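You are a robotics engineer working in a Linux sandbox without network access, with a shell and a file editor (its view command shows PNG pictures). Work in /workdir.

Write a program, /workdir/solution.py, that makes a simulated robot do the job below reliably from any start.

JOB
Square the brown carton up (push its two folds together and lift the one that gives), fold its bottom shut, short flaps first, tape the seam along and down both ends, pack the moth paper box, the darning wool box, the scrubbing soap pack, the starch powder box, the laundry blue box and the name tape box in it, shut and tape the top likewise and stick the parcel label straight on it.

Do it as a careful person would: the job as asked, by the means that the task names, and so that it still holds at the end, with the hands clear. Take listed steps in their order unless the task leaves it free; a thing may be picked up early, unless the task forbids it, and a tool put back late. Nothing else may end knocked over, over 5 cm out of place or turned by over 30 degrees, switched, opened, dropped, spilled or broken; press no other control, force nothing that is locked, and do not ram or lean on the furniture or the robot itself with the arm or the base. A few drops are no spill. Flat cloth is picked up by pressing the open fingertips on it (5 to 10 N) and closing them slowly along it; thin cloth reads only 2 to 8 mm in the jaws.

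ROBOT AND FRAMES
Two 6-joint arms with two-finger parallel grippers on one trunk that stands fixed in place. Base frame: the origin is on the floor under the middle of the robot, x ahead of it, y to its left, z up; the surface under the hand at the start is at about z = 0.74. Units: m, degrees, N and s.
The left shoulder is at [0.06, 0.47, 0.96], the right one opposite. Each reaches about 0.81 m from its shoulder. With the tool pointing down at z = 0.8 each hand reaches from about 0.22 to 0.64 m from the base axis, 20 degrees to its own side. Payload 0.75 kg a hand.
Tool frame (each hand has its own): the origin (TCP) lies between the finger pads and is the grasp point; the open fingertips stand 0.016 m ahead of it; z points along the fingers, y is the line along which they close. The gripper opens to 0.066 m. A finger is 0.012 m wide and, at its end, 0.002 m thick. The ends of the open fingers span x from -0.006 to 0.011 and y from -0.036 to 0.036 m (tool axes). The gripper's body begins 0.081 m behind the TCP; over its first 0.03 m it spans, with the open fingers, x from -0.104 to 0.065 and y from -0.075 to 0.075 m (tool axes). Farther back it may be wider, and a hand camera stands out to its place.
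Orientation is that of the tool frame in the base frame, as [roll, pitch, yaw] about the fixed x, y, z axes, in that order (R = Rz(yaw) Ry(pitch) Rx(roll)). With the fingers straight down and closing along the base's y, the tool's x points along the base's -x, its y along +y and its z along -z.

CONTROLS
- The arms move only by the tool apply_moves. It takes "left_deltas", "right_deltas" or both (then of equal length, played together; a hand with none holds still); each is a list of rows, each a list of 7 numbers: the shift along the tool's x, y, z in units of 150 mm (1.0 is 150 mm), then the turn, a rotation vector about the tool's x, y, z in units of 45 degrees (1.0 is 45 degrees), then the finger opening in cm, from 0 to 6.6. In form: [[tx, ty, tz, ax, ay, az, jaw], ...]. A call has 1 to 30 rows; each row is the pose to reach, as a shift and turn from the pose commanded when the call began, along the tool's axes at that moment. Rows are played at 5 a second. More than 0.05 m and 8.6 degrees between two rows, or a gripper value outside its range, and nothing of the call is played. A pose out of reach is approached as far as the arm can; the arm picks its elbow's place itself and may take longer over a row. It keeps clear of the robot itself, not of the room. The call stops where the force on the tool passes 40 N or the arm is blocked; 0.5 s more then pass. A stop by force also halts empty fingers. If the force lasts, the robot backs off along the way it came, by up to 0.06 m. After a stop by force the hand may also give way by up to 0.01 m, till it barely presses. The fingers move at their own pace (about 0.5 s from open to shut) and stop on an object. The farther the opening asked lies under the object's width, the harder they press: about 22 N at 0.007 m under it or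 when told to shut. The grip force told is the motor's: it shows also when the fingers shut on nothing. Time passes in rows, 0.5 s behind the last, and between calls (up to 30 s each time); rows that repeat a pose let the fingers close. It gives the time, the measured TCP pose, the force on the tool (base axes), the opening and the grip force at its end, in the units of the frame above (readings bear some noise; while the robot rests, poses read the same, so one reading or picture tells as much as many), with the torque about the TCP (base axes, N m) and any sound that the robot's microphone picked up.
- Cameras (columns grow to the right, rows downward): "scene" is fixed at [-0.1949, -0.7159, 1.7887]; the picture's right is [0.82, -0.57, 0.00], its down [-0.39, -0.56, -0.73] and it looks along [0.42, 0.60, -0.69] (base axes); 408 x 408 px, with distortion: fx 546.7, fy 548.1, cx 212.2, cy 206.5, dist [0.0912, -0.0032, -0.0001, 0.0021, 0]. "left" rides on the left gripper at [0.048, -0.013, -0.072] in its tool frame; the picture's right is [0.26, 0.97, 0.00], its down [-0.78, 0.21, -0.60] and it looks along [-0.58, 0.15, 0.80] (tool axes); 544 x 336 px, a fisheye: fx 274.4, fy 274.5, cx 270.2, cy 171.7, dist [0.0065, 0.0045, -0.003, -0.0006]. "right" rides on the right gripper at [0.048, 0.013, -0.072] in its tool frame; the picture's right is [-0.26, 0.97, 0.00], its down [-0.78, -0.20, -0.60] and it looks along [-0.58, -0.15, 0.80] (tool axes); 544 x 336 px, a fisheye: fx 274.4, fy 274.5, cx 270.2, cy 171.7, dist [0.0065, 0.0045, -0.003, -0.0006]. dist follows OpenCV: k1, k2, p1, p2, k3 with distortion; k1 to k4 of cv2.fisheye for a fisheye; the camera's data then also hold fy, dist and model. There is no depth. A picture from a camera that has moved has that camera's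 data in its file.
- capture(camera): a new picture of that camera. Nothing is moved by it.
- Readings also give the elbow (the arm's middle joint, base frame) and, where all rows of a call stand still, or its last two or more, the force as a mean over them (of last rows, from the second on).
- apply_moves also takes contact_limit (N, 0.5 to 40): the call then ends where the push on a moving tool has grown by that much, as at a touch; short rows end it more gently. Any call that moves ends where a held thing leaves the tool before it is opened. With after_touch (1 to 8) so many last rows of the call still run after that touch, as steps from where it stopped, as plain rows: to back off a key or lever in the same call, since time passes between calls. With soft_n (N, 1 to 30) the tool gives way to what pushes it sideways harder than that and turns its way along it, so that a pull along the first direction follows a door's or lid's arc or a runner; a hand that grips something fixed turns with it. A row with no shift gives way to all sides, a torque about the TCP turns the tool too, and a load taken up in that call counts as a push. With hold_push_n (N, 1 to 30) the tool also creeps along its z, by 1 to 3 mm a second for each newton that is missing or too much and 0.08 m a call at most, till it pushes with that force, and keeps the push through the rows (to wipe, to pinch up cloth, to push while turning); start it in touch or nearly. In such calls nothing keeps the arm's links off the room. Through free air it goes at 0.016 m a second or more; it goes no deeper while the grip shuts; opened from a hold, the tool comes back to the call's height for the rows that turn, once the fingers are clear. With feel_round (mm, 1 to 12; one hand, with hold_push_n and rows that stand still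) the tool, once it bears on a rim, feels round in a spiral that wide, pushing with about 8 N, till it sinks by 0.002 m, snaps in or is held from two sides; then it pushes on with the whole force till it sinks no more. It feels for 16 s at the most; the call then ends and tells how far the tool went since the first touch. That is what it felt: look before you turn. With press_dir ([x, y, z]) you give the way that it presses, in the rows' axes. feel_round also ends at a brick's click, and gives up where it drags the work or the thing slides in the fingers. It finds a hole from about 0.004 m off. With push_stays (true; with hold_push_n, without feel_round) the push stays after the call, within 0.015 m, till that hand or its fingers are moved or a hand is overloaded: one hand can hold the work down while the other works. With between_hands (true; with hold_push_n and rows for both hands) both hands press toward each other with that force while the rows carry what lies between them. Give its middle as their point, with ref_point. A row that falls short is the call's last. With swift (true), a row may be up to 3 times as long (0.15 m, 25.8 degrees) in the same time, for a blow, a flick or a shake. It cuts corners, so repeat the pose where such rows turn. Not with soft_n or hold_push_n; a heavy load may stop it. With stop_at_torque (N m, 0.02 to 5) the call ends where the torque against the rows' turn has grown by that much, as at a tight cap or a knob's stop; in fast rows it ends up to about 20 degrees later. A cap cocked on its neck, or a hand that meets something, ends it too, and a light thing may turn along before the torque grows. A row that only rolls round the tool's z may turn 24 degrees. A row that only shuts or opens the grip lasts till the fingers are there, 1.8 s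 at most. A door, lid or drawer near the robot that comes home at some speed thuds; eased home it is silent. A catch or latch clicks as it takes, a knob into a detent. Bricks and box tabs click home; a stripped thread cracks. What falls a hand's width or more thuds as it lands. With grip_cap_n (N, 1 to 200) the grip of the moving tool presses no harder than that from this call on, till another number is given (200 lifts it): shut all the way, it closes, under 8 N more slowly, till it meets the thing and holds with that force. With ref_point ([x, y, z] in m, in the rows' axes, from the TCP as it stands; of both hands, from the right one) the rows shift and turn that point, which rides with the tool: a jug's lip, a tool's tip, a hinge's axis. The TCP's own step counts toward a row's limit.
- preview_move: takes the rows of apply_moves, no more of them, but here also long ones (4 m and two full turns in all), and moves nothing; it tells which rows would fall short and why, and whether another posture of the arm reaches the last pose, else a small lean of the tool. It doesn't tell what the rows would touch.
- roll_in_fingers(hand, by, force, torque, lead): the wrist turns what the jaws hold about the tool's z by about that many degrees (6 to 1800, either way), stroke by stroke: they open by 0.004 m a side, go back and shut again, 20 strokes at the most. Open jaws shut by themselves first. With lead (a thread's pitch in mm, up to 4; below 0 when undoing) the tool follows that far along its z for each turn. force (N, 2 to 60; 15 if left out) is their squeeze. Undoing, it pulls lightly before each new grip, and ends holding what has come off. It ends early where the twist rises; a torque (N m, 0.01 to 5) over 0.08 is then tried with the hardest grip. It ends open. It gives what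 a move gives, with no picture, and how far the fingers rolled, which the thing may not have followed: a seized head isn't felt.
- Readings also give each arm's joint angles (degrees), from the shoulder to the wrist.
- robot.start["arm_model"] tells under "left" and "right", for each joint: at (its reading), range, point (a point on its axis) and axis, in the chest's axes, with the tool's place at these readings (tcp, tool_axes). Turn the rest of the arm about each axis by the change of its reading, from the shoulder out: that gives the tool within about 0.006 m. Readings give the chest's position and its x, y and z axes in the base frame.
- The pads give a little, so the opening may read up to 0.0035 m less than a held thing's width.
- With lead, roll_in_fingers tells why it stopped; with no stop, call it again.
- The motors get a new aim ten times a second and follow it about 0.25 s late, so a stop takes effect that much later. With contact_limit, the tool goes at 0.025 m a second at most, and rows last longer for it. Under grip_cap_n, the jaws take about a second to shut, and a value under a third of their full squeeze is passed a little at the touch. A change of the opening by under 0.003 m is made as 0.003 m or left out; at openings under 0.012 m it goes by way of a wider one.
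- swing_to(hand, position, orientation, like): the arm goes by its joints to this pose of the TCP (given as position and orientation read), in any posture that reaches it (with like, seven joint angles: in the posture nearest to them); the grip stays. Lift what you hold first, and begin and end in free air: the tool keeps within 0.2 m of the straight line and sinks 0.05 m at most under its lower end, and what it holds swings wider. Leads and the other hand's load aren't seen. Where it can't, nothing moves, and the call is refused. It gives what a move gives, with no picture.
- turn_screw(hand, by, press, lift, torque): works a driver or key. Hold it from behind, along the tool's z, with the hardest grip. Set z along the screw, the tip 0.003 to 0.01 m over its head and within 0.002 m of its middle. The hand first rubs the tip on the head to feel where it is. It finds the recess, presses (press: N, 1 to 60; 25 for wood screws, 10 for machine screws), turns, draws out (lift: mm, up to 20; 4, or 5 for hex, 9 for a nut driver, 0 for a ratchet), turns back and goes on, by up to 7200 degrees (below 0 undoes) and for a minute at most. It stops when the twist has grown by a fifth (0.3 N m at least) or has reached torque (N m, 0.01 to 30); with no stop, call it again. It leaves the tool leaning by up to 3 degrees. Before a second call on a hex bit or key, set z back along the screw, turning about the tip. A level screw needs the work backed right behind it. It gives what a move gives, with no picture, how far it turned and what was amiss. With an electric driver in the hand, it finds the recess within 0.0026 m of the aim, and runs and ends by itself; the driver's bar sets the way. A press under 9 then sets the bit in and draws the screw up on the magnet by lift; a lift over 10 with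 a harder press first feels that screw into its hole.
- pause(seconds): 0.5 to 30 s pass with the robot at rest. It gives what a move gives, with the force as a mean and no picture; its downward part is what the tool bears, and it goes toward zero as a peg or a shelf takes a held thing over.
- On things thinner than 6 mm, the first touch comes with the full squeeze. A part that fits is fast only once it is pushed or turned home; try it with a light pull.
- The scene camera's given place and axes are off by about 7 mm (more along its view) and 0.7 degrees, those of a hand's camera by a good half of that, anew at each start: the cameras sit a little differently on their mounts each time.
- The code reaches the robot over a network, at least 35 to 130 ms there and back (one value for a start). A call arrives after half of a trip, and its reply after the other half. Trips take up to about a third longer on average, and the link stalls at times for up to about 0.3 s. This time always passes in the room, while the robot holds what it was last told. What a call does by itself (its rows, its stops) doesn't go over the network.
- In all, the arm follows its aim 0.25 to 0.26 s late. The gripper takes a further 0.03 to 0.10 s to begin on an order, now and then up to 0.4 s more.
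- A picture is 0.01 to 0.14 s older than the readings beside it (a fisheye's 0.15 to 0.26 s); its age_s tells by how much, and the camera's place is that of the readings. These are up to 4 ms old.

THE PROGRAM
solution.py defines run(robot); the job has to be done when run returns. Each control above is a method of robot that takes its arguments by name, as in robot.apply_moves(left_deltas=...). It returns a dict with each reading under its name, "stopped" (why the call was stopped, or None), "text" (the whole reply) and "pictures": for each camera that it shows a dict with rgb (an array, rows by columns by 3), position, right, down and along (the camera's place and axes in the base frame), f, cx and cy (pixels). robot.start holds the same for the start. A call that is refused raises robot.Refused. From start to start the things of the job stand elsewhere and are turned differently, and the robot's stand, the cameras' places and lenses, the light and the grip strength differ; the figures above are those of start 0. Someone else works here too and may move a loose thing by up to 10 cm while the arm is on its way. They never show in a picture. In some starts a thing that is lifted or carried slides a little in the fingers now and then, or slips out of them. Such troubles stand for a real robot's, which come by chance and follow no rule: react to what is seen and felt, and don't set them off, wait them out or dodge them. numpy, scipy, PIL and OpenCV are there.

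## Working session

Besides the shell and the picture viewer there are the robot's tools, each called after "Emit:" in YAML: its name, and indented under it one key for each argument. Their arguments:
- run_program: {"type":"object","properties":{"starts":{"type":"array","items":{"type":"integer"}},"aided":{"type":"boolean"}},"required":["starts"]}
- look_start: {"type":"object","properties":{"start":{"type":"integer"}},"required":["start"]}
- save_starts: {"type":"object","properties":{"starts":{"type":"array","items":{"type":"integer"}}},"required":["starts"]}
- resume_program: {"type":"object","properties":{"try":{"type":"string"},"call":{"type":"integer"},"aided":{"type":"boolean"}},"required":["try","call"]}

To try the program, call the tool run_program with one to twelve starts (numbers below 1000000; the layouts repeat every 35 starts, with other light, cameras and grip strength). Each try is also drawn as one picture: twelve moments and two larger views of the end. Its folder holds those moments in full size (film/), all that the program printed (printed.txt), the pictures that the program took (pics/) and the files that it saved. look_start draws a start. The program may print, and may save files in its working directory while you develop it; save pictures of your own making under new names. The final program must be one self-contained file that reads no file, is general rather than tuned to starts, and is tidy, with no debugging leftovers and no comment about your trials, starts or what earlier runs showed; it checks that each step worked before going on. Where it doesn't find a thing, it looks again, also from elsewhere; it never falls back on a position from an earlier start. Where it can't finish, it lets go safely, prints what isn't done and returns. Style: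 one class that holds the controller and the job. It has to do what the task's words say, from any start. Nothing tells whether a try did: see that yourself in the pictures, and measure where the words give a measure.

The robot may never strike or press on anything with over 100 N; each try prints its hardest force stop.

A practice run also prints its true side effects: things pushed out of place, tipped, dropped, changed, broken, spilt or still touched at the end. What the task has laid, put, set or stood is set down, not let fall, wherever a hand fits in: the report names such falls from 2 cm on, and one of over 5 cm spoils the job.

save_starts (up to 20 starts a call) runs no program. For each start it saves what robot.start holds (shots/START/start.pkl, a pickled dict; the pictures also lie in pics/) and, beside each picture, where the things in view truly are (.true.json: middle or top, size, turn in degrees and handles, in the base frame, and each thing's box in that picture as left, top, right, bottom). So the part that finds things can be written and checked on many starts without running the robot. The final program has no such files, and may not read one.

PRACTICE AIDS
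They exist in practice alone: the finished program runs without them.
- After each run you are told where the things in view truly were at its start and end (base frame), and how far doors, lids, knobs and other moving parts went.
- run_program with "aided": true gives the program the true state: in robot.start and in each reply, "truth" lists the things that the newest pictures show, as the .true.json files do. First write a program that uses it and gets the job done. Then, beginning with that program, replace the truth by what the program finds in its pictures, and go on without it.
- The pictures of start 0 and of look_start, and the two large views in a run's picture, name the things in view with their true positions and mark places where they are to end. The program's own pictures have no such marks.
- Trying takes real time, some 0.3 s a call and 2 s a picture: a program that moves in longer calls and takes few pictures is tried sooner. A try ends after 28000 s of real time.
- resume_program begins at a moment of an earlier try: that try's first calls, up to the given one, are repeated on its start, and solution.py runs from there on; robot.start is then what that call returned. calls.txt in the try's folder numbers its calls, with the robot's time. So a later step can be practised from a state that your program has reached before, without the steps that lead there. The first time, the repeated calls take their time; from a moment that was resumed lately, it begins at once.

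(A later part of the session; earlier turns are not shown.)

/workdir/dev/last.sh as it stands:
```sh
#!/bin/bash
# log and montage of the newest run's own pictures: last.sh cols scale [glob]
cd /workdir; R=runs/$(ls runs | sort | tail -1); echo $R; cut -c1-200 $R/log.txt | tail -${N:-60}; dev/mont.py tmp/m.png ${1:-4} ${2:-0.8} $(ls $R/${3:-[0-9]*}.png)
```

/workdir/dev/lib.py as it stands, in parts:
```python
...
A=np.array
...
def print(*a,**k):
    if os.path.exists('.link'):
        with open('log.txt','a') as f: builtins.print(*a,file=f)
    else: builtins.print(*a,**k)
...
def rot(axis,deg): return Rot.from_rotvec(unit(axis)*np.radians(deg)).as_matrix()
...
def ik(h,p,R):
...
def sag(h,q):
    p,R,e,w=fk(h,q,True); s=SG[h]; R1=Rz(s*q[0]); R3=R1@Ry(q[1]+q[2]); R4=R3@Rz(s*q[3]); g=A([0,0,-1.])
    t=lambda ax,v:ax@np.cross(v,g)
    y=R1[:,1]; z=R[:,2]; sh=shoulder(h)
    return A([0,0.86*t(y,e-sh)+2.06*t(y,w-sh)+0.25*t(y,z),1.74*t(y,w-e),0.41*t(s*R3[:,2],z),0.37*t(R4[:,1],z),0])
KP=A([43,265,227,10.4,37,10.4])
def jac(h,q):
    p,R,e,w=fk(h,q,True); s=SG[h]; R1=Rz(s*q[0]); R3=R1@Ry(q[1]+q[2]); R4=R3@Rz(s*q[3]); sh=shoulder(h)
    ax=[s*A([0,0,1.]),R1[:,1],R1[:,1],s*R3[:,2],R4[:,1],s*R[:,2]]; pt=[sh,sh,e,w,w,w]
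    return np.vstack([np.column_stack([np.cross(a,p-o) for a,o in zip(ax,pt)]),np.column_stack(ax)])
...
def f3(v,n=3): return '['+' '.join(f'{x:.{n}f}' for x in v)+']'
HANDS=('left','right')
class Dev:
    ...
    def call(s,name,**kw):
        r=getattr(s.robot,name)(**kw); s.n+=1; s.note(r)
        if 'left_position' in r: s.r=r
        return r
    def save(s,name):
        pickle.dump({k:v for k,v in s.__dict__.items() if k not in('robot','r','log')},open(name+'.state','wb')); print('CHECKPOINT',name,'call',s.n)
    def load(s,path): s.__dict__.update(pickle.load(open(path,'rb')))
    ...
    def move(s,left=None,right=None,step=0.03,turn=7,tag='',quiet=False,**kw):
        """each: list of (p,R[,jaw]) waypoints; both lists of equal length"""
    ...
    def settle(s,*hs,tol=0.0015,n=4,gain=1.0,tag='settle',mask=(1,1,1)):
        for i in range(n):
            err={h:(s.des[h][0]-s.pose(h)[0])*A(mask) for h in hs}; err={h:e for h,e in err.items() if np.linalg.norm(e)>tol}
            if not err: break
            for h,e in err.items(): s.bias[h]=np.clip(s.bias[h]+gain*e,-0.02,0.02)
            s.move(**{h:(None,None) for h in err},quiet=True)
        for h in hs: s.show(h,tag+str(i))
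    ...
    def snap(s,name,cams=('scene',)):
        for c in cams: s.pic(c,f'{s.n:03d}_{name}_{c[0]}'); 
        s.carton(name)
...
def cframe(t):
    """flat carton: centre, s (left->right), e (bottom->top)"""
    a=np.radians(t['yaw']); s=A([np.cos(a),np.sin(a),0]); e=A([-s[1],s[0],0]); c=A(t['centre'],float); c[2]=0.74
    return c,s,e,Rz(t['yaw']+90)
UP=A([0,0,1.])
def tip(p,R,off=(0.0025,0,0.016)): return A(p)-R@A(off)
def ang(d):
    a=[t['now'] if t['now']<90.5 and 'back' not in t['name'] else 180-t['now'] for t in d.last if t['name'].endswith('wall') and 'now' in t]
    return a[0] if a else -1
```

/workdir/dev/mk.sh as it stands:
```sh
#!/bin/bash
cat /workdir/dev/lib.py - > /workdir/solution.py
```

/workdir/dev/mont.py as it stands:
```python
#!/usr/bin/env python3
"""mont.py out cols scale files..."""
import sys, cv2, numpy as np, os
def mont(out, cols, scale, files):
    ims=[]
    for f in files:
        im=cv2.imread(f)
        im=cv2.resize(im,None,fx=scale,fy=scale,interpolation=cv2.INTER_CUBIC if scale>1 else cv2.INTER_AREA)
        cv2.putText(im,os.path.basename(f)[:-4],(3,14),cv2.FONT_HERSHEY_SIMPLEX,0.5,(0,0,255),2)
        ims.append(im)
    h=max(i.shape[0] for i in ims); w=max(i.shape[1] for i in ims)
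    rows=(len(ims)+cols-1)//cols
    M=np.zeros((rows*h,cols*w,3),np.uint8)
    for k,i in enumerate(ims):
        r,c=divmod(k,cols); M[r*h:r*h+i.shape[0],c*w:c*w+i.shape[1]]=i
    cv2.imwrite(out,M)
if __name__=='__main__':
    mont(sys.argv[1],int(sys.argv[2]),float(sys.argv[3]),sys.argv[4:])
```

View /workdir/tmp/m.png

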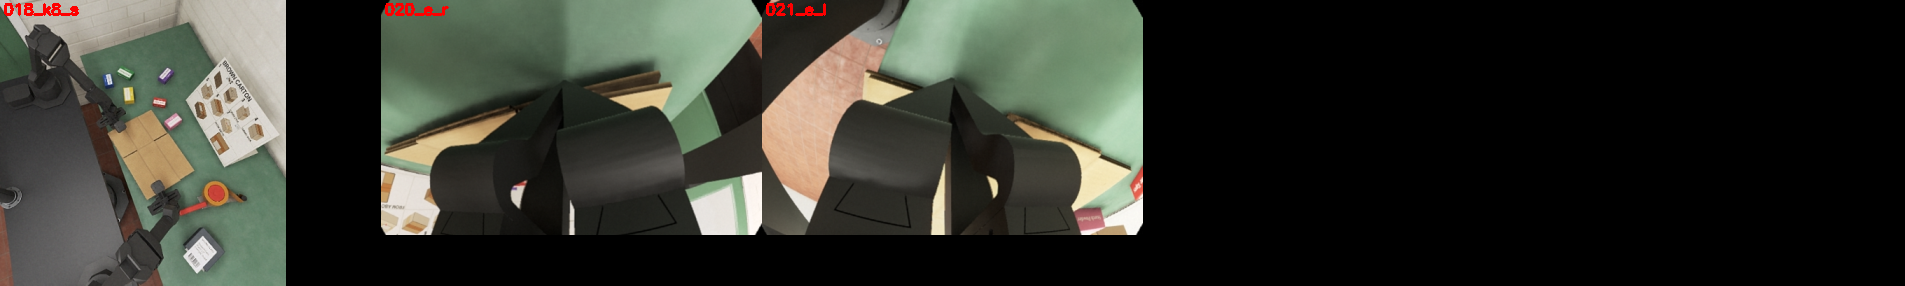

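```bash
cd /workdir
cat > tmp/k.py <<'E'
import sys; sys.path.insert(0,'/workdir/dev')
from lib import *
f=open(sys.argv[1],'rb')
while 1:
    try: cmd,r=pickle.load(f)
    except EOFError: break
    for h in HANDS:
        q=np.delete(A(r[h+'_joint angles']),2); s=ik(h,*cmd[h]); qc=min(s,key=lambda x:np.abs(x-q).sum())
        dq=qc-q+sag(h,q); W=np.r_[r[h+'_wrist_force'],r[h+'_moment']]
        tau=-jac(h,q).T@W
        print(h[0],'dq',f3(dq,2),'tau',f3(tau,2),'K',f3(tau/np.radians(dq),0))
E
python3 tmp/k.py runs/016_start5/data.pkl
```

```text
l dq [0.31 0.79 -0.26 0.42 -0.60 -0.43] tau [0.48 1.99 -1.48 0.13 -1.28 -0.04] K [90 144 329 18 123 5]
r dq [0.73 0.52 -0.41 0.33 -0.04 0.32] tau [0.47 -0.13 -0.95 0.36 -0.22 0.04] K [37 -14 132 63 347 7]
l dq [1.60 0.51 -0.72 1.44 -1.80 -0.03] tau [2.34 2.39 -4.02 0.88 -2.84 0.11] K [84 270 318 35 91 -191]
r dq [4.77 0.34 -0.51 2.21 1.06 -0.08] tau [7.29 -1.01 -2.57 2.07 1.82 0.05] K [88 -172 287 54 98 -34]
```

```bash
cd /workdir; sed -i 's/^KP=A.*/KP=A([86,290,300,45,93,20.])/' dev/lib.py
dev/mk.sh <<'E'
def run(robot):
    d=Dev(robot); d.load('/workdir/runs/015_start5/a.state'); d.r=robot.start
    c,s,e,Y=cframe(d.T['brown carton'])
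    d.move(right=(d.des['right'][0]-s*0.033+UP*0.002,None),step=0.005)
    for F,up in [(12,0),(18,0),(18,0.005),(18,0.005),(18,0.01),(22,0.01),(22,0.01),(22,0.01)]:
        if d.move(left=(None,None,None,s*F*0.7),right=(d.des['right'][0]+UP*up,None,None,-s*F),step=0.003): break
        d.snap('k%d'%F,['scene'])
        if ang(d)>12: break
    d.snap('e',['right','left'])
    d.save('e')
E
```

```text
(no output)
```

Emit:
resume_program:
  try: "015_start5"
  call: 16
  aided: true

```text
start 5: the program ran to its end; ended at 26 s after 17 calls; force stops 0; side effects: post carton back bottom is still touched; post carton right bottom is still touched; post carton left bottom is still touched; picture: runs/017_start5/film.png
truly, at the start (base frame, m): brown carton middle [0.403, 0.074, 0.742], turned -79.0 degrees; moth paper box middle [0.477, 0.498, 0.752], turned 127.0 degrees; brown carton inside top [0.359, 0.066, 0.828], turned -79.0 degrees; darning wool box middle [0.687, 0.393, 0.755], turned 31.0 degrees; scrubbing soap pack middle [0.443, 0.347, 0.757], turned 75.0 degrees; starch powder box middle [0.604, 0.106, 0.759], turned -163.0 degrees; laundry blue box middle [0.366, 0.48, 0.755], turned -98.0 degrees; name tape box middle [0.585, 0.244, 0.753], turned 147.0 degrees; parcel label middle [0.446, -0.499, 0.815], turned -71.0 degrees; brown carton front bottom flap middle [0.311, 0.057, 0.742], turned to 0.0 degrees (shut 90.0, open 0.0); brown carton left bottom flap middle [0.308, 0.092, 0.749], turned to 0.0 degrees (shut 90.0, open 0.0); brown carton back bottom flap middle [0.342, -0.11, 0.752], turned to 0.0 degrees (shut 90.0, open 0.0); brown carton left wall middle [0.396, 0.109, 0.749], turned to 2.0 degrees (shut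 90.0, open 0.0); brown carton back wall middle [0.434, -0.093, 0.752], turned to 178.0 degrees (shut 90.0, open 0.0); brown carton left top flap middle [0.485, 0.125, 0.749], turned to 0.0 degrees (shut 90.0, open 0.0); brown carton front top flap middle [0.495, 0.092, 0.742], turned to 0.0 degrees (shut 90.0, open 0.0)
truly, at the end (base frame, m): brown carton middle [0.413, 0.085, 0.742], turned -81.0 degrees; moth paper box middle [0.477, 0.498, 0.752], turned 127.0 degrees; brown carton inside top [0.369, 0.078, 0.829], turned -81.0 degrees; darning wool box middle [0.687, 0.393, 0.755], turned 31.0 degrees; scrubbing soap pack middle [0.443, 0.347, 0.757], turned 75.0 degrees; starch powder box middle [0.604, 0.106, 0.759], turned -163.0 degrees; laundry blue box middle [0.366, 0.48, 0.755], turned -98.0 degrees; name tape box middle [0.585, 0.244, 0.753], turned 147.0 degrees; parcel label middle [0.446, -0.499, 0.815], turned -71.0 degrees; brown carton left bottom flap middle [0.318, 0.107, 0.764], turned to 0.8 degrees (shut 90.0, open 0.0); brown carton right bottom flap middle [0.357, -0.13, 0.761], turned to 0.4 degrees (shut 90.0, open 0.0); brown carton left wall middle [0.407, 0.122, 0.765], turned to 13.2 degrees (shut 90.0, open 0.0); brown carton front bottom flap middle [0.32, 0.07, 0.742], turned to -0.0 degrees (shut 90.0, open 0.0); brown carton right wall middle [0.446, -0.116, 0.761], turned to 13.2 degrees (shut 90.0, open 0.0); brown carton back bottom flap middle [0.347, -0.094, 0.786], turned to -1.9 degrees (shut 90.0, open 0.0); brown carton back wall middle [0.44, -0.078, 0.784], turned to 166.8 degrees (shut 90.0, open 0.0)
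truly, parts that move: brown carton front bottom flap turns from 90 (shut) to 0 (open) degrees: 0 at the start, 0 to 0 on the way, -0 at the end; brown carton left bottom flap turns from 90 (shut) to 0 (open) degrees: 0 at the start, 0 to 0.8 on the way, 0.8 at the end; brown carton back bottom flap turns from 90 (shut) to 0 (open) degrees: 0 at the start, -2.7 to 0 on the way, -1.9 at the end; brown carton left wall turns from 90 (shut) to 0 (open) degrees: 2 at the start, 2 to 13.2 on the way, 13.2 at the end; brown carton back wall turns from 90 (shut) to 0 (open) degrees: 178 at the start, 166.8 to 178 on the way, 166.8 at the end; brown carton left top flap turns from 90 (shut) to 0 (open) degrees: 0 at the start, 0 to 0 on the way, 0 at the end; brown carton front top flap turns from 90 (shut) to 0 (open) degrees: 0 at the start, 0 to 0 on the way, 0 at the end; brown carton right bottom flap turns from 90 (shut) to 0 (open) degrees: -0 at the start, -0.2 to 0.4 on the way, 0.4 at the end
```

```bash
cd /workdir; dev/last.sh 5 0.7
```

```text
runs/017_start5
17  R p[0.379 -0.223 0.759] e[-4 -5 -3] r[-0 -0 -0] F[-2 -3 1] w0.0  
18  L p[0.304 0.193 0.754] e[0 3 4] r[0 0 0] F[-6 13 10] w0.0  
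18  R p[0.380 -0.221 0.759] e[-4 -3 -3] r[0 -0 -1] F[1 -13 0] w0.0  
   T k12 C[0.412 0.084 0.742] yaw-81.0 tilt0 babo=0 bawa=178 frbo=-0 in[0.367 0.077 0.829] y-81 lebo=0 lewa=2 ribo=-0 riwa=2
20  L p[0.304 0.194 0.754] e[0 3 4] r[0 0 0] F[-6 18 12] w0.0  
20  R p[0.380 -0.221 0.759] e[-4 -3 -3] r[0 -0 -1] F[2 -21 2] w0.0  
   T k18 C[0.413 0.086 0.742] yaw-81.0 tilt0 babo=0 bawa=178 frbo=-0 in[0.369 0.078 0.829] y-81 lebo=0 lewa=2 ribo=-0 riwa=2
22  L p[0.304 0.193 0.754] e[0 3 4] r[0 0 0] F[-6 17 12] w0.0  
22  R p[0.378 -0.221 0.759] e[-5 -3 -8] r[0 1 -1] F[3 -19 -1] w0.0  
   T k18 C[0.413 0.086 0.742] yaw-81.0 tilt0 babo=0 bawa=178 frbo=-0 in[0.369 0.078 0.829] y-81 lebo=0 lewa=2 ribo=-0 riwa=2
24  L p[0.304 0.193 0.754] e[0 3 4] r[0 0 0] F[-6 18 13] w0.0  
24  R p[0.378 -0.221 0.761] e[-6 -3 -11] r[-0 1 -1] F[5 -16 -3] w0.0  
   T k18 C[0.413 0.086 0.742] yaw-81.0 tilt0 babo=-3 bawa=178 frbo=-0 in[0.369 0.078 0.829] y-81 lebo=0 lewa=2 ribo=-0 riwa=2
26  L p[0.304 0.193 0.754] e[0 3 4] r[0 0 0] F[-6 18 11] w0.0  
26  R p[0.377 -0.220 0.772] e[-6 -2 -10] r[-0 1 -1] F[4 -16 -2] w0.0  
   T k18 C[0.413 0.085 0.742] yaw-81.0 tilt0 babo=-2 bawa=174 frbo=-0 in[0.369 0.078 0.829] y-81 lebo=0 lewa=6 ribo=-0 riwa=6
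28  L p[0.304 0.193 0.754] e[0 3 4] r[0 0 0] F[-7 20 13] w0.0  
28  R p[0.379 -0.218 0.783] e[-4 -0 -9] r[0 0 -1] F[6 -20 -0] w0.0  
   T k22 C[0.413 0.086 0.742] yaw-80.0 tilt0 babo=-2 bawa=170 frbo=0 in[0.369 0.078 0.829] y-80 lebo=1 lewa=10 ribo=0 riwa=10
30  L p[0.304 0.193 0.754] e[0 3 4] r[0 0 0] F[-7 20 15] w0.0  
30  R p[0.377 -0.217 0.794] e[-6 1 -9] r[0 1 -1] F[4 -18 0] w0.0  
   T k22 C[0.413 0.085 0.742] yaw-81.0 tilt0 babo=-2 bawa=167 frbo=-0 in[0.369 0.078 0.829] y-81 lebo=1 lewa=13 ribo=0 riwa=13
   T e C[0.413 0.085 0.742] yaw-81.0 tilt0 babo=-2 bawa=167 frbo=-0 in[0.369 0.078 0.829] y-81 lebo=1 lewa=13 ribo=0 riwa=13
CHECKPOINT e call 33
```

View /workdir/tmp/m.png

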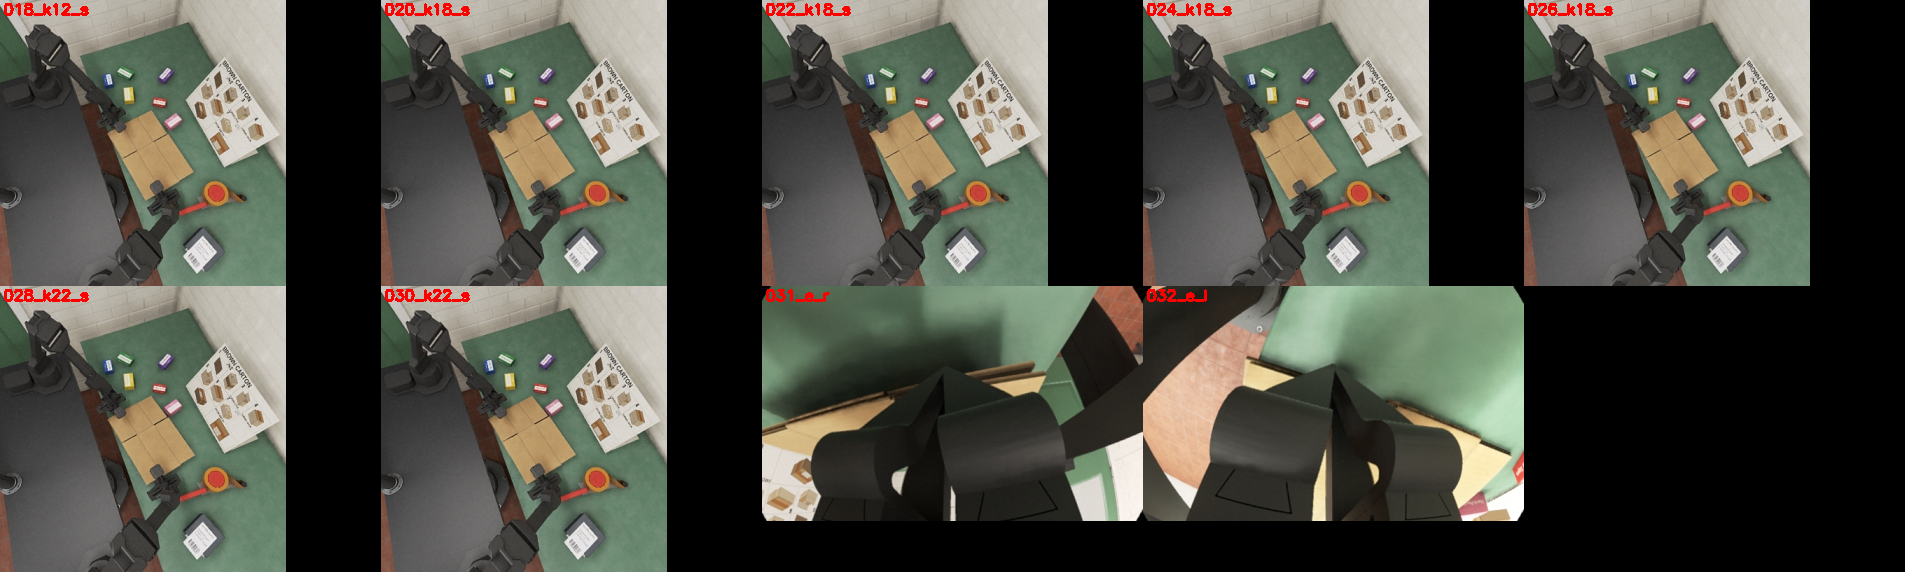

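```bash
cd /workdir
dev/mk.sh <<'E'
def run(robot):
    d=Dev(robot); d.load('/workdir/runs/017_start5/e.state'); d.r=robot.start
    c,s,e,Y=cframe(d.T['brown carton'])
    p0=d.des['right'][0]; t0=np.radians(15)
    arc=lambda t:p0+0.17*(s*(np.cos(np.radians(t))-np.cos(t0))+UP*(np.sin(np.radians(t))-np.sin(t0)))
    RL=d.des['left'][1]; tl=d.des['left'][0]+RL@A([0.0025,0,0.016])
    for t,F,lt in [(22,14,0),(30,9,5),(45,6,10),(60,4,20),(75,3,30),(90,3,35),(100,3,40)]:
        R=rot(e,-lt)@RL
        if d.move(left=(tip(tl,R),R,None,s*F*0.7),right=(arc(t),None,None,-s*F),step=0.008,turn=3): break
        d.snap('k%d'%t,['scene'])
    d.snap('e',['right','left'])
    d.save('e')
    d.move(right=(d.des['right'][0]+s*0.09+UP*0.02,None,None,(0,0,0)),step=0.01)
    d.snap('f',['scene']); d.call('pause',seconds=10); d.snap('g',['scene'])
E
```

```text
(no output)
```

Emit:
resume_program:
  try: "017_start5"
  call: 33
  aided: true

```text
start 5: the program ran to its end; ended at 48 s after 15 calls; force stops 1, the hardest at 44 N; side effects: none; picture: runs/018_start5/film.png
truly, at the start (base frame, m): brown carton middle [0.403, 0.074, 0.742], turned -79.0 degrees; moth paper box middle [0.477, 0.498, 0.752], turned 127.0 degrees; brown carton inside top [0.359, 0.066, 0.828], turned -79.0 degrees; darning wool box middle [0.687, 0.393, 0.755], turned 31.0 degrees; scrubbing soap pack middle [0.443, 0.347, 0.757], turned 75.0 degrees; starch powder box middle [0.604, 0.106, 0.759], turned -163.0 degrees; laundry blue box middle [0.366, 0.48, 0.755], turned -98.0 degrees; name tape box middle [0.585, 0.244, 0.753], turned 147.0 degrees; parcel label middle [0.446, -0.499, 0.815], turned -71.0 degrees; brown carton front bottom flap middle [0.311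, 0.057, 0.742], turned to 0.0 degrees (shut 90.0, open 0.0); brown carton left bottom flap middle [0.308, 0.092, 0.749], turned to 0.0 degrees (shut 90.0, open 0.0); brown carton back bottom flap middle [0.342, -0.11, 0.752], turned to 0.0 degrees (shut 90.0, open 0.0); brown carton left wall middle [0.396, 0.109, 0.749], turned to 2.0 degrees (shut 90.0, open 0.0); brown carton back wall middle [0.434, -0.093, 0.752], turned to 178.0 degrees (shut 90.0, open 0.0); brown carton left top flap middle [0.485, 0.125, 0.749], turned to 0.0 degrees (shut 90.0, open 0.0); brown carton front top flap middle [0.495, 0.092, 0.742], turned to 0.0 degrees (shut 90.0, open 0.0)
truly, at the end (base frame, m): brown carton middle [0.408, 0.086, 0.742], turned -80.0 degrees; moth paper box middle [0.477, 0.498, 0.752], turned 127.0 degrees; brown carton inside top [0.364, 0.078, 0.828], turned -80.0 degrees; darning wool box middle [0.687, 0.393, 0.755], turned 31.0 degrees; scrubbing soap pack middle [0.443, 0.347, 0.757], turned 75.0 degrees; starch powder box middle [0.604, 0.106, 0.759], turned -163.0 degrees; laundry blue box middle [0.366, 0.48, 0.755], turned -98.0 degrees; name tape box middle [0.585, 0.244, 0.753], turned 147.0 degrees; parcel label middle [0.446, -0.499, 0.815], turned -71.0 degrees; brown carton left bottom flap middle [0.313, 0.107, 0.765], turned to 0.7 degrees (shut 90.0, open 0.0); brown carton left wall middle [0.402, 0.123, 0.765], turned to 13.4 degrees (shut 90.0, open 0.0); brown carton front bottom flap middle [0.316, 0.069, 0.742], turned to 0.1 degrees (shut 90.0, open 0.0); brown carton back bottom flap middle [0.345, -0.094, 0.786], turned to -1.1 degrees (shut 90.0, open 0.0); brown carton right bottom flap middle [0.355, -0.13, 0.762], turned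 to 0.7 degrees (shut 90.0, open 0.0); brown carton left top flap middle [0.49, 0.139, 0.765], turned to 0.0 degrees (shut 90.0, open 0.0); brown carton back wall middle [0.437, -0.077, 0.785], turned to 166.6 degrees (shut 90.0, open 0.0)
truly, parts that move: brown carton front bottom flap turns from 90 (shut) to 0 (open) degrees: 0 at the start, 0 to 0.1 on the way, 0.1 at the end; brown carton left bottom flap turns from 90 (shut) to 0 (open) degrees: 0 at the start, 0 to 3.5 on the way, 0.7 at the end; brown carton back bottom flap turns from 90 (shut) to 0 (open) degrees: 0 at the start, -2.7 to 0 on the way, -1.1 at the end; brown carton left wall turns from 90 (shut) to 0 (open) degrees: 2 at the start, 2 to 68.8 on the way, 13.4 at the end; brown carton back wall turns from 90 (shut) to 0 (open) degrees: 178 at the start, 111.2 to 178 on the way, 166.6 at the end; brown carton left top flap turns from 90 (shut) to 0 (open) degrees: 0 at the start, 0 to 0 on the way, 0 at the end; brown carton front top flap turns from 90 (shut) to 0 (open) degrees: 0 at the start, 0 to 0 on the way, 0 at the end; brown carton right bottom flap turns from 90 (shut) to 0 (open) degrees: -0 at the start, -0.2 to 2.3 on the way, 0.7 at the end
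```

```bash
cd /workdir; dev/last.sh 4 0.9
```

```text
runs/018_start5
34  L p[0.304 0.193 0.754] e[0 3 4] r[-0 0 0] F[-6 17 17] w0.0  
34  R p[0.376 -0.212 0.812] e[-7 -0 -9] r[0 1 -1] F[2 -12 -0] w0.0  
   T k22 C[0.413 0.084 0.742] yaw-81.0 tilt0 babo=-2 bawa=160 frbo=-0 in[0.369 0.077 0.828] y-81 lebo=1 lewa=20 ribo=1 riwa=20
36  L p[0.302 0.194 0.754] e[-1 2 4] r[1 0 -0] F[-7 14 19] w0.0  
36  R p[0.374 -0.202 0.834] e[-7 -1 -10] r[0 1 -1] F[1 -7 -1] w0.0  
   T k30 C[0.412 0.084 0.742] yaw-81.0 tilt0 babo=-2 bawa=152 frbo=-0 in[0.368 0.077 0.829] y-81 lebo=1 lewa=28 ribo=1 riwa=28
38  L p[0.300 0.194 0.754] e[-3 1 4] r[0 1 -1] F[-8 14 21] w0.0  
38  R p[0.371 -0.177 0.869] e[-5 -3 -10] r[-0 1 -1] F[0 -7 1] w0.0  
   T k45 C[0.413 0.085 0.743] yaw-81.0 tilt0 babo=-1 bawa=137 frbo=-0 in[0.369 0.077 0.830] y-81 lebo=2 lewa=43 ribo=2 riwa=43
40  L p[0.296 0.194 0.755] e[-7 -2 5] r[-0 1 -1] F[-18 18 27] w0.0  
40  R p[0.366 -0.142 0.897] e[-5 -2 -8] r[0 0 -0] F[1 -4 0] w0.0  
   T k60 C[0.413 0.087 0.744] yaw-80.0 tilt1 babo=-1 bawa=122 frbo=0 in[0.369 0.078 0.831] y-80 lebo=4 lewa=58 ribo=2 riwa=58
42  L p[0.293 0.194 0.756] e[0 0 0] r[0 0 0] F[-2 -1 2] w0.0 stopped in row 6 (left hand): the force on the tool passed its limit a 
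42  R p[0.363 -0.111 0.917] e[0 0 0] r[0 0 0] F[2 1 1] w0.0 stopped in row 6 (left hand): the force on the tool passed its limit a 
   T e C[0.408 0.088 0.744] yaw-79.0 tilt1 babo=-1 bawa=111 frbo=0 lebo=3 leto=0 lewa=69 ribo=2 riwa=69
CHECKPOINT e call 44
45  R p[0.375 -0.199 0.933] e[-2 1 -4] r[0 0 0] F[3 2 -0] w0.0  
   T f C[0.408 0.086 0.742] yaw-80.0 tilt0 babo=-1 bawa=167 frbo=0 in[0.364 0.078 0.828] y-80 lebo=1 leto=0 lewa=13 ribo=1
   T g C[0.408 0.086 0.742] yaw-80.0 tilt0 babo=-1 bawa=167 frbo=0 in[0.364 0.078 0.828] y-80 lebo=1 leto=0 lewa=13 ribo=1
```

View /workdir/tmp/m.png

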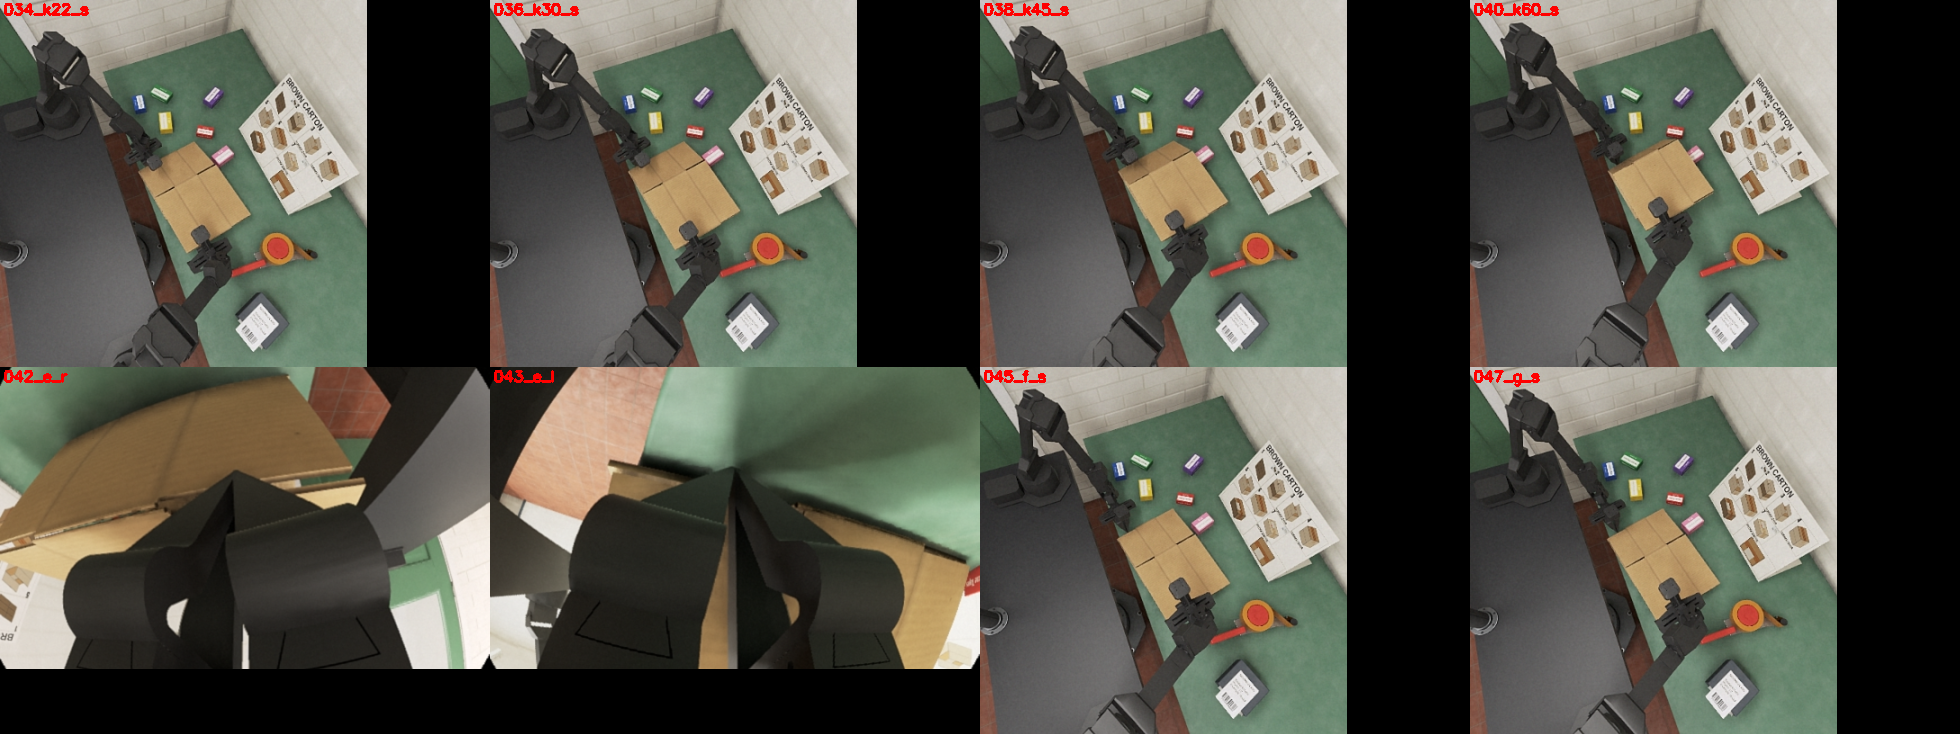

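```bash
cd /workdir
dev/mk.sh <<'E'
def run(robot):
    d=Dev(robot); d.load('/workdir/runs/017_start5/e.state'); d.r=robot.start
    c,s,e,Y=cframe(d.T['brown carton'])
    p0=d.des['right'][0]; t0=np.radians(15)
    arc=lambda t:p0+0.17*(s*(np.cos(np.radians(t))-np.cos(t0))+UP*(np.sin(np.radians(t))-np.sin(t0)))
    RL=d.des['left'][1]; tl=d.des['left'][0]+RL@A([0.0025,0,0.016])
    def go(seq):
        l=[];r=[]
        for t,F,lt,lz in seq:
            R=rot(e,-lt)@RL
            l.append((tip(tl+UP*lz,R),R,None,s*F*0.7)); r.append((arc(t),None,None,-s*F))
        return d.move(left=l,right=r,step=0.012,turn=4)
    go([(22,14,0,0.002),(30,9,5,0.006),(45,6,15,0.01),(60,4,30,0.014),(75,3,40,0.014),(92,3,50,0.014)])
    d.snap('a',['scene']); d.save('a')
    for top in (92,105,118,130):
        go([(t,3,50,0.014) for t in range(92,top+1,6)]); d.snap('top%d'%top,['scene'])
        go([(t,0,50,0.014) for t in range(top,59,-8)]); d.snap('back%d'%top,['scene'])
        go([(t,2,50,0.014) for t in range(60,93,8)])
    d.snap('e',['right','left'])
    d.save('e')
E
```

```text
(no output)
```

Emit:
resume_program:
  try: "017_start5"
  call: 33
  aided: true

```text
start 5: the program ran to its end; ended at 63 s after 24 calls; force stops 0; side effects: post carton back bottom is still touched; picture: runs/019_start5/film.png
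truly, at the start (base frame, m): brown carton middle [0.403, 0.074, 0.742], turned -79.0 degrees; moth paper box middle [0.477, 0.498, 0.752], turned 127.0 degrees; brown carton inside top [0.359, 0.066, 0.828], turned -79.0 degrees; darning wool box middle [0.687, 0.393, 0.755], turned 31.0 degrees; scrubbing soap pack middle [0.443, 0.347, 0.757], turned 75.0 degrees; starch powder box middle [0.604, 0.106, 0.759], turned -163.0 degrees; laundry blue box middle [0.366, 0.48, 0.755], turned -98.0 degrees; name tape box middle [0.585, 0.244, 0.753], turned 147.0 degrees; parcel label middle [0.446, -0.499, 0.815], turned -71.0 degrees; brown carton front bottom flap middle [0.311, 0.057, 0.742], turned to 0.0 degrees (shut 90.0, open 0.0); brown carton left bottom flap middle [0.308, 0.092, 0.749], turned to 0.0 degrees (shut 90.0, open 0.0); brown carton back bottom flap middle [0.342, -0.11, 0.752], turned to 0.0 degrees (shut 90.0, open 0.0); brown carton left wall middle [0.396, 0.109, 0.749], turned to 2.0 degrees (shut 90.0, open 0.0); brown carton back wall middle [0.434, -0.093, 0.752], turned to 178.0 degrees (shut 90.0, open 0.0); brown carton left top flap middle [0.485, 0.125, 0.749], turned to 0.0 degrees (shut 90.0, open 0.0); brown carton front top flap middle [0.495, 0.092, 0.742], turned to 0.0 degrees (shut 90.0, open 0.0)
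truly, at the end (base frame, m): brown carton middle [0.431, 0.071, 0.742], turned -88.0 degrees; moth paper box middle [0.477, 0.498, 0.752], turned 127.0 degrees; darning wool box middle [0.687, 0.393, 0.755], turned 31.0 degrees; scrubbing soap pack middle [0.443, 0.347, 0.757], turned 75.0 degrees; starch powder box middle [0.636, 0.107, 0.759], turned -168.0 degrees; laundry blue box middle [0.366, 0.48, 0.755], turned -98.0 degrees; name tape box middle [0.585, 0.244, 0.753], turned 147.0 degrees; parcel label middle [0.446, -0.499, 0.815], turned -71.0 degrees; brown carton left bottom flap middle [0.337, 0.193, 0.829], turned to 0.8 degrees (shut 90.0, open 0.0); brown carton right bottom flap middle [0.345, -0.049, 0.828], turned to 1.4 degrees (shut 90.0, open 0.0); brown carton back bottom flap middle [0.337, 0.075, 0.916], turned to -1.1 degrees (shut 90.0, open 0.0); brown carton left wall middle [0.427, 0.196, 0.829], turned to 92.4 degrees (shut 90.0, open 0.0); brown carton right wall middle [0.435, -0.047, 0.829], turned to 92.4 degrees (shut 90.0, open 0.0); brown carton front bottom flap middle [0.337, 0.068, 0.742], turned to 0.0 degrees (shut 90.0, open 0.0); brown carton back wall middle [0.431, 0.078, 0.915], turned to 87.6 degrees (shut 90.0, open 0.0); brown carton right top flap middle [0.525, -0.044, 0.828], turned to -0.0 degrees (shut 90.0, open 0.0)
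truly, parts that move: brown carton front bottom flap turns from 90 (shut) to 0 (open) degrees: 0 at the start, -1.6 to 1.3 on the way, 0 at the end; brown carton left bottom flap turns from 90 (shut) to 0 (open) degrees: 0 at the start, 0 to 9.9 on the way, 0.8 at the end; brown carton back bottom flap turns from 90 (shut) to 0 (open) degrees: 0 at the start, -4.1 to 0 on the way, -1.1 at the end; brown carton left wall turns from 90 (shut) to 0 (open) degrees: 2 at the start, 2 to 135 on the way, 92.4 at the end; brown carton back wall turns from 90 (shut) to 0 (open) degrees: 178 at the start, 45 to 178 on the way, 87.6 at the end; brown carton left top flap turns from 90 (shut) to 0 (open) degrees: 0 at the start, 0 to 0 on the way, 0 at the end; brown carton front top flap turns from 90 (shut) to 0 (open) degrees: 0 at the start, 0 to 0 on the way, 0 at the end; brown carton right bottom flap turns from 90 (shut) to 0 (open) degrees: 0.4 at the start, 0.4 to 7 on the way, 1.4 at the end
```

```bash
cd /workdir; dev/last.sh 4 0.9
```

```text
runs/019_start5
34  L p[0.303 0.201 0.761] e[1 -2 2] r[-0 -0 -0] F[-1 0 -0] w0.0  
34  R p[0.349 -0.049 0.927] e[-8 1 -1] r[1 -0 -0] F[-2 -4 2] w0.0  
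   T a C[0.420 0.087 0.747] yaw-85.0 tilt2 babo=-1 bawa=89 frbo=-0 in[0.376 0.080 0.834] y-85 lebo=4 lewa=91 ribo=2 riwa=91
CHECKPOINT a call 35
36  L p[0.303 0.201 0.761] e[1 -2 2] r[-0 -0 -0] F[0 1 -0] w0.0  
36  R p[0.349 -0.049 0.927] e[-8 1 -1] r[1 -0 -0] F[-3 -3 1] w0.0  
   T top92 C[0.420 0.087 0.747] yaw-85.0 tilt2 babo=-1 bawa=89 frbo=-0 in[0.377 0.080 0.834] y-85 lebo=4 lewa=91 ribo=2 riwa=91
38  L p[0.303 0.202 0.761] e[1 -1 2] r[-0 -0 -0] F[1 -0 0] w0.0  
38  R p[0.366 -0.139 0.896] e[-5 0 -10] r[-0 1 -0] F[3 1 -1] w0.0  
   T back92 C[0.422 0.090 0.746] yaw-84.0 tilt2 babo=-1 bawa=123 frbo=-0 lebo=2 lewa=57 ribo=1 rito=-0 riwa=57
40  L p[0.303 0.202 0.761] e[1 -1 2] r[-0 -0 -0] F[0 1 0] w0.0  
40  R p[0.350 -0.051 0.928] e[-7 -1 0] r[0 -0 -0] F[-2 -4 1] w0.0  
41  L p[0.303 0.202 0.761] e[1 -1 2] r[-0 -0 -0] F[1 0 -1] w0.0  
41  R p[0.343 -0.014 0.925] e[-8 1 2] r[1 -0 0] F[-2 -4 0] w0.0  
   T top105 C[0.420 0.085 0.747] yaw-85.0 tilt2 babo=-1 bawa=76 frbo=-0 in[0.376 0.078 0.833] y-85 lebo=2 lewa=104 ribo=1 riwa=104
43  L p[0.303 0.203 0.760] e[1 0 1] r[-0 -0 0] F[0 -0 -1] w0.0  
43  R p[0.365 -0.125 0.904] e[-4 2 -8] r[-0 0 -0] F[2 1 1] w0.0  
   T back105 C[0.424 0.090 0.746] yaw-83.0 tilt2 babo=-1 bawa=117 frbo=-0 lebo=2 lewa=63 ribo=1 rito=-0 riwa=63
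45  L p[0.303 0.203 0.760] e[1 0 1] r[-0 -0 0] F[1 1 -0] w0.0  
45  R p[0.350 -0.051 0.927] e[-6 -1 -1] r[0 -0 0] F[-2 -4 0] w0.0  
46  L p[0.309 0.208 0.761] e[7 5 2] r[-0 0 2] F[-2 14 -1] w0.0  
46  R p[0.355 0.007 0.917] e[9 -11 7] r[0 -1 -1] F[-3 -16 8] w0.0  
   T top118 C[0.429 0.084 0.748] yaw-84.0 tilt3 babo=-2 bawa=68 frbo=-1 lebo=10 leto=0 lewa=112 ribo=7 riwa=112
48  L p[0.303 0.204 0.761] e[1 2 1] r[-0 0 0] F[-0 -1 0] w0.0  
48  R p[0.364 -0.134 0.900] e[-6 1 -9] r[0 0 0] F[2 2 1] w0.0  
   T back118 C[0.428 0.087 0.742] yaw-85.0 tilt0 babo=-1 bawa=121 frbo=1 lebo=1 lewa=59 ribo=2 rito=-0 riwa=59
50  L p[0.302 0.203 0.761] e[0 1 1] r[-0 0 0] F[-1 2 1] w0.0  
50  R p[0.348 -0.049 0.927] e[-8 1 -1] r[0 -0 0] F[-2 -4 0] w0.0  
51  L p[0.310 0.213 0.760] e[8 10 1] r[-0 1 3] F[-3 18 -3] w0.0  
51  R p[0.376 0.016 0.893] e[35 -32 1] r[-1 -1 -4] F[-2 -25 8] w0.0  
   T top130 C[0.464 0.053 0.757] yaw-78.0 tilt7 babo=-4 bawa=45 frbo=-2 lebo=8 lewa=135 ribo=4 rito=-0 riwa=135
53  L p[0.302 0.205 0.761] e[0 2 1] r[-0 0 0] F[-1 1 0] w0.0  
53  R p[0.362 -0.122 0.904] e[-7 2 -9] r[-0 0 0] F[3 3 -0] w0.0  
   T back130 C[0.435 0.059 0.742] yaw-84.0 tilt0 babo=-1 bawa=105 frbo=0 in[0.391 0.054 0.828] y-84 lebo=1 lewa=75 ribo=2 riwa=75
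55  L p[0.301 0.203 0.760] e[-1 0 1] r[-0 0 0] F[0 0 1] w0.0  
55  R p[0.348 -0.051 0.927] e[-9 -1 -1] r[1 -0 0] F[-2 -3 -0] w0.0  
   T e C[0.431 0.071 0.742] yaw-88.0 tilt0 babo=-1 bawa=88 frbo=0 lebo=1 lewa=92 ribo=1 rito=-0 riwa=92
CHECKPOINT e call 57
```

View /workdir/tmp/m.png

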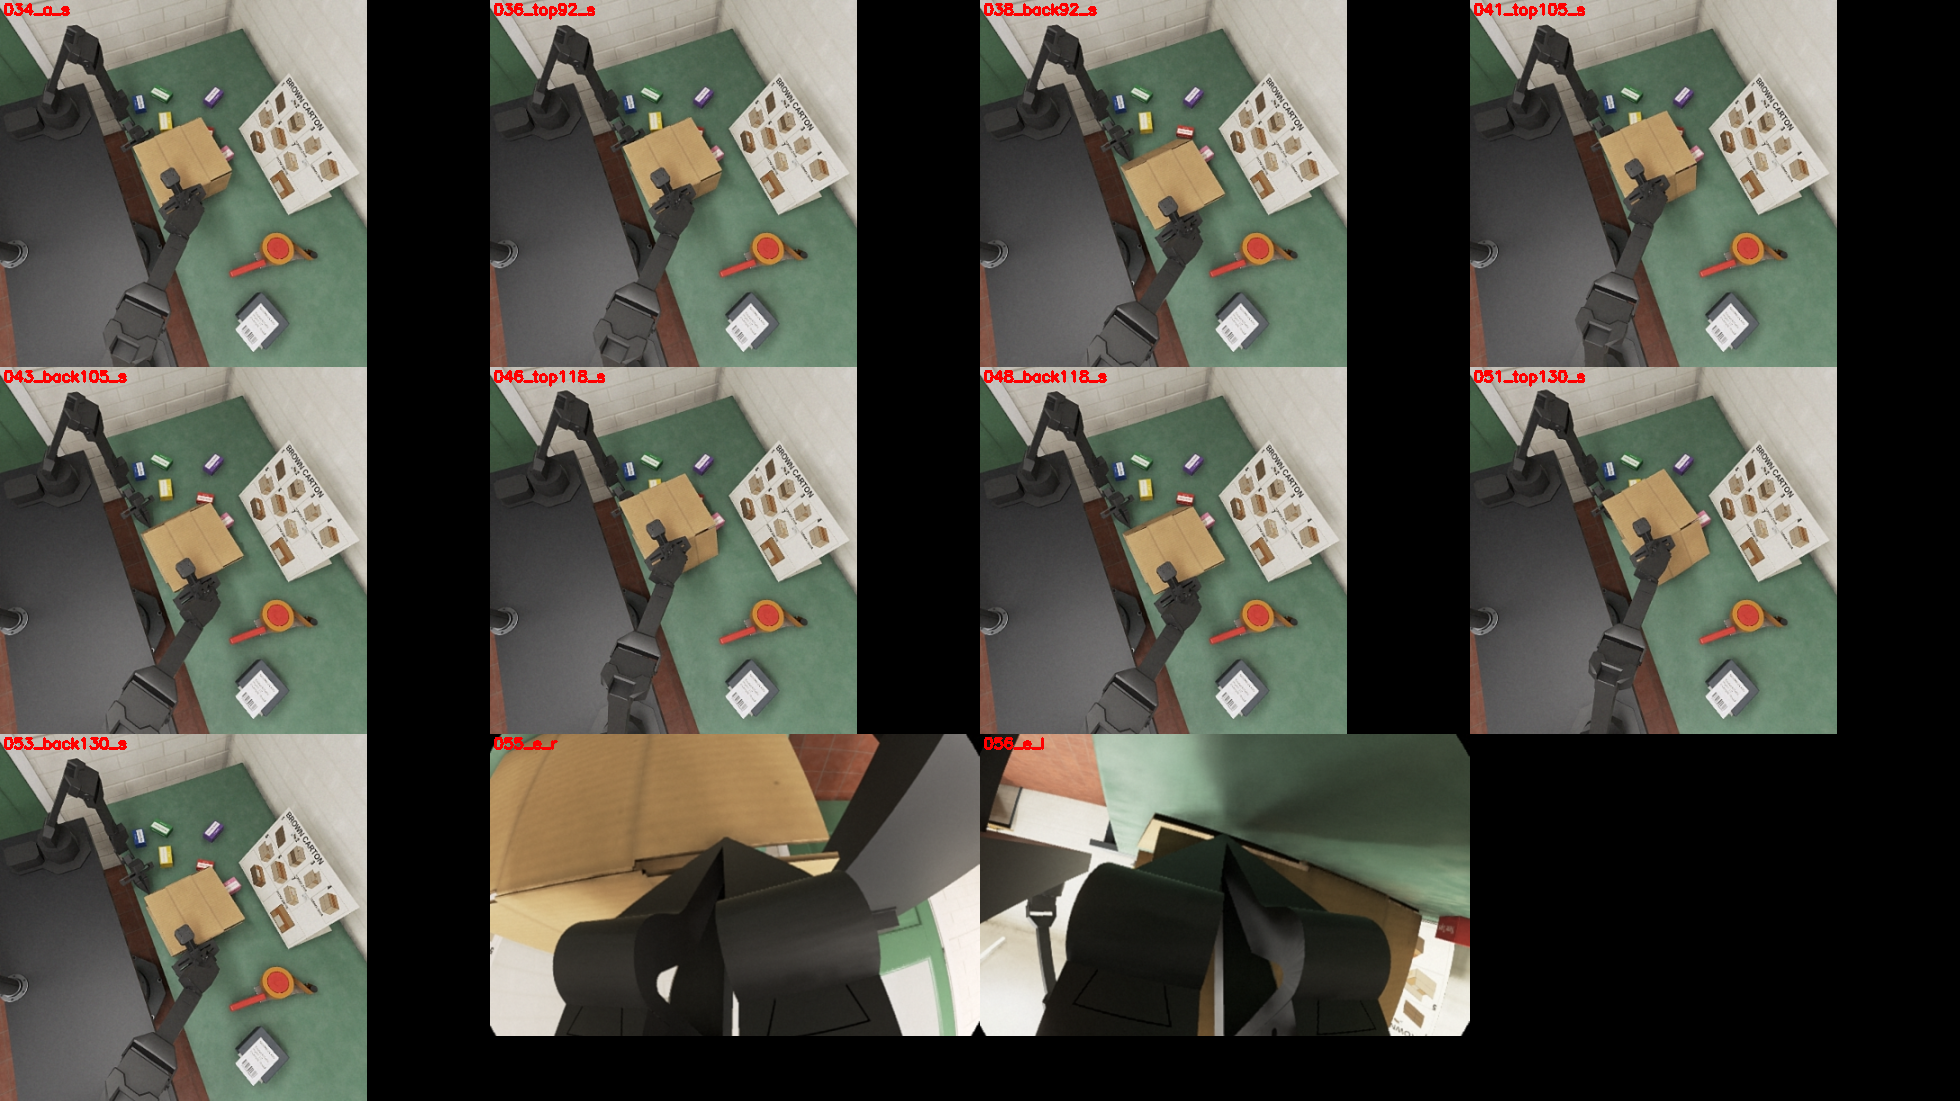

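```bash
cd /workdir
dev/mk.sh <<'E'
def run(robot):
    d=Dev(robot); d.load('/workdir/runs/019_start5/e.state'); d.r=robot.start
    c,s,e,Y=cframe(d.T['brown carton'])
    for k in range(5):
        d.move(right=(d.des['right'][0]+s*0.04-UP*0.005*k,None,None,(0,0,0)),step=0.01)
        d.snap('f',['scene'])
    d.call('pause',seconds=20); d.snap('g',['scene'])
E
```

```text
(no output)
```

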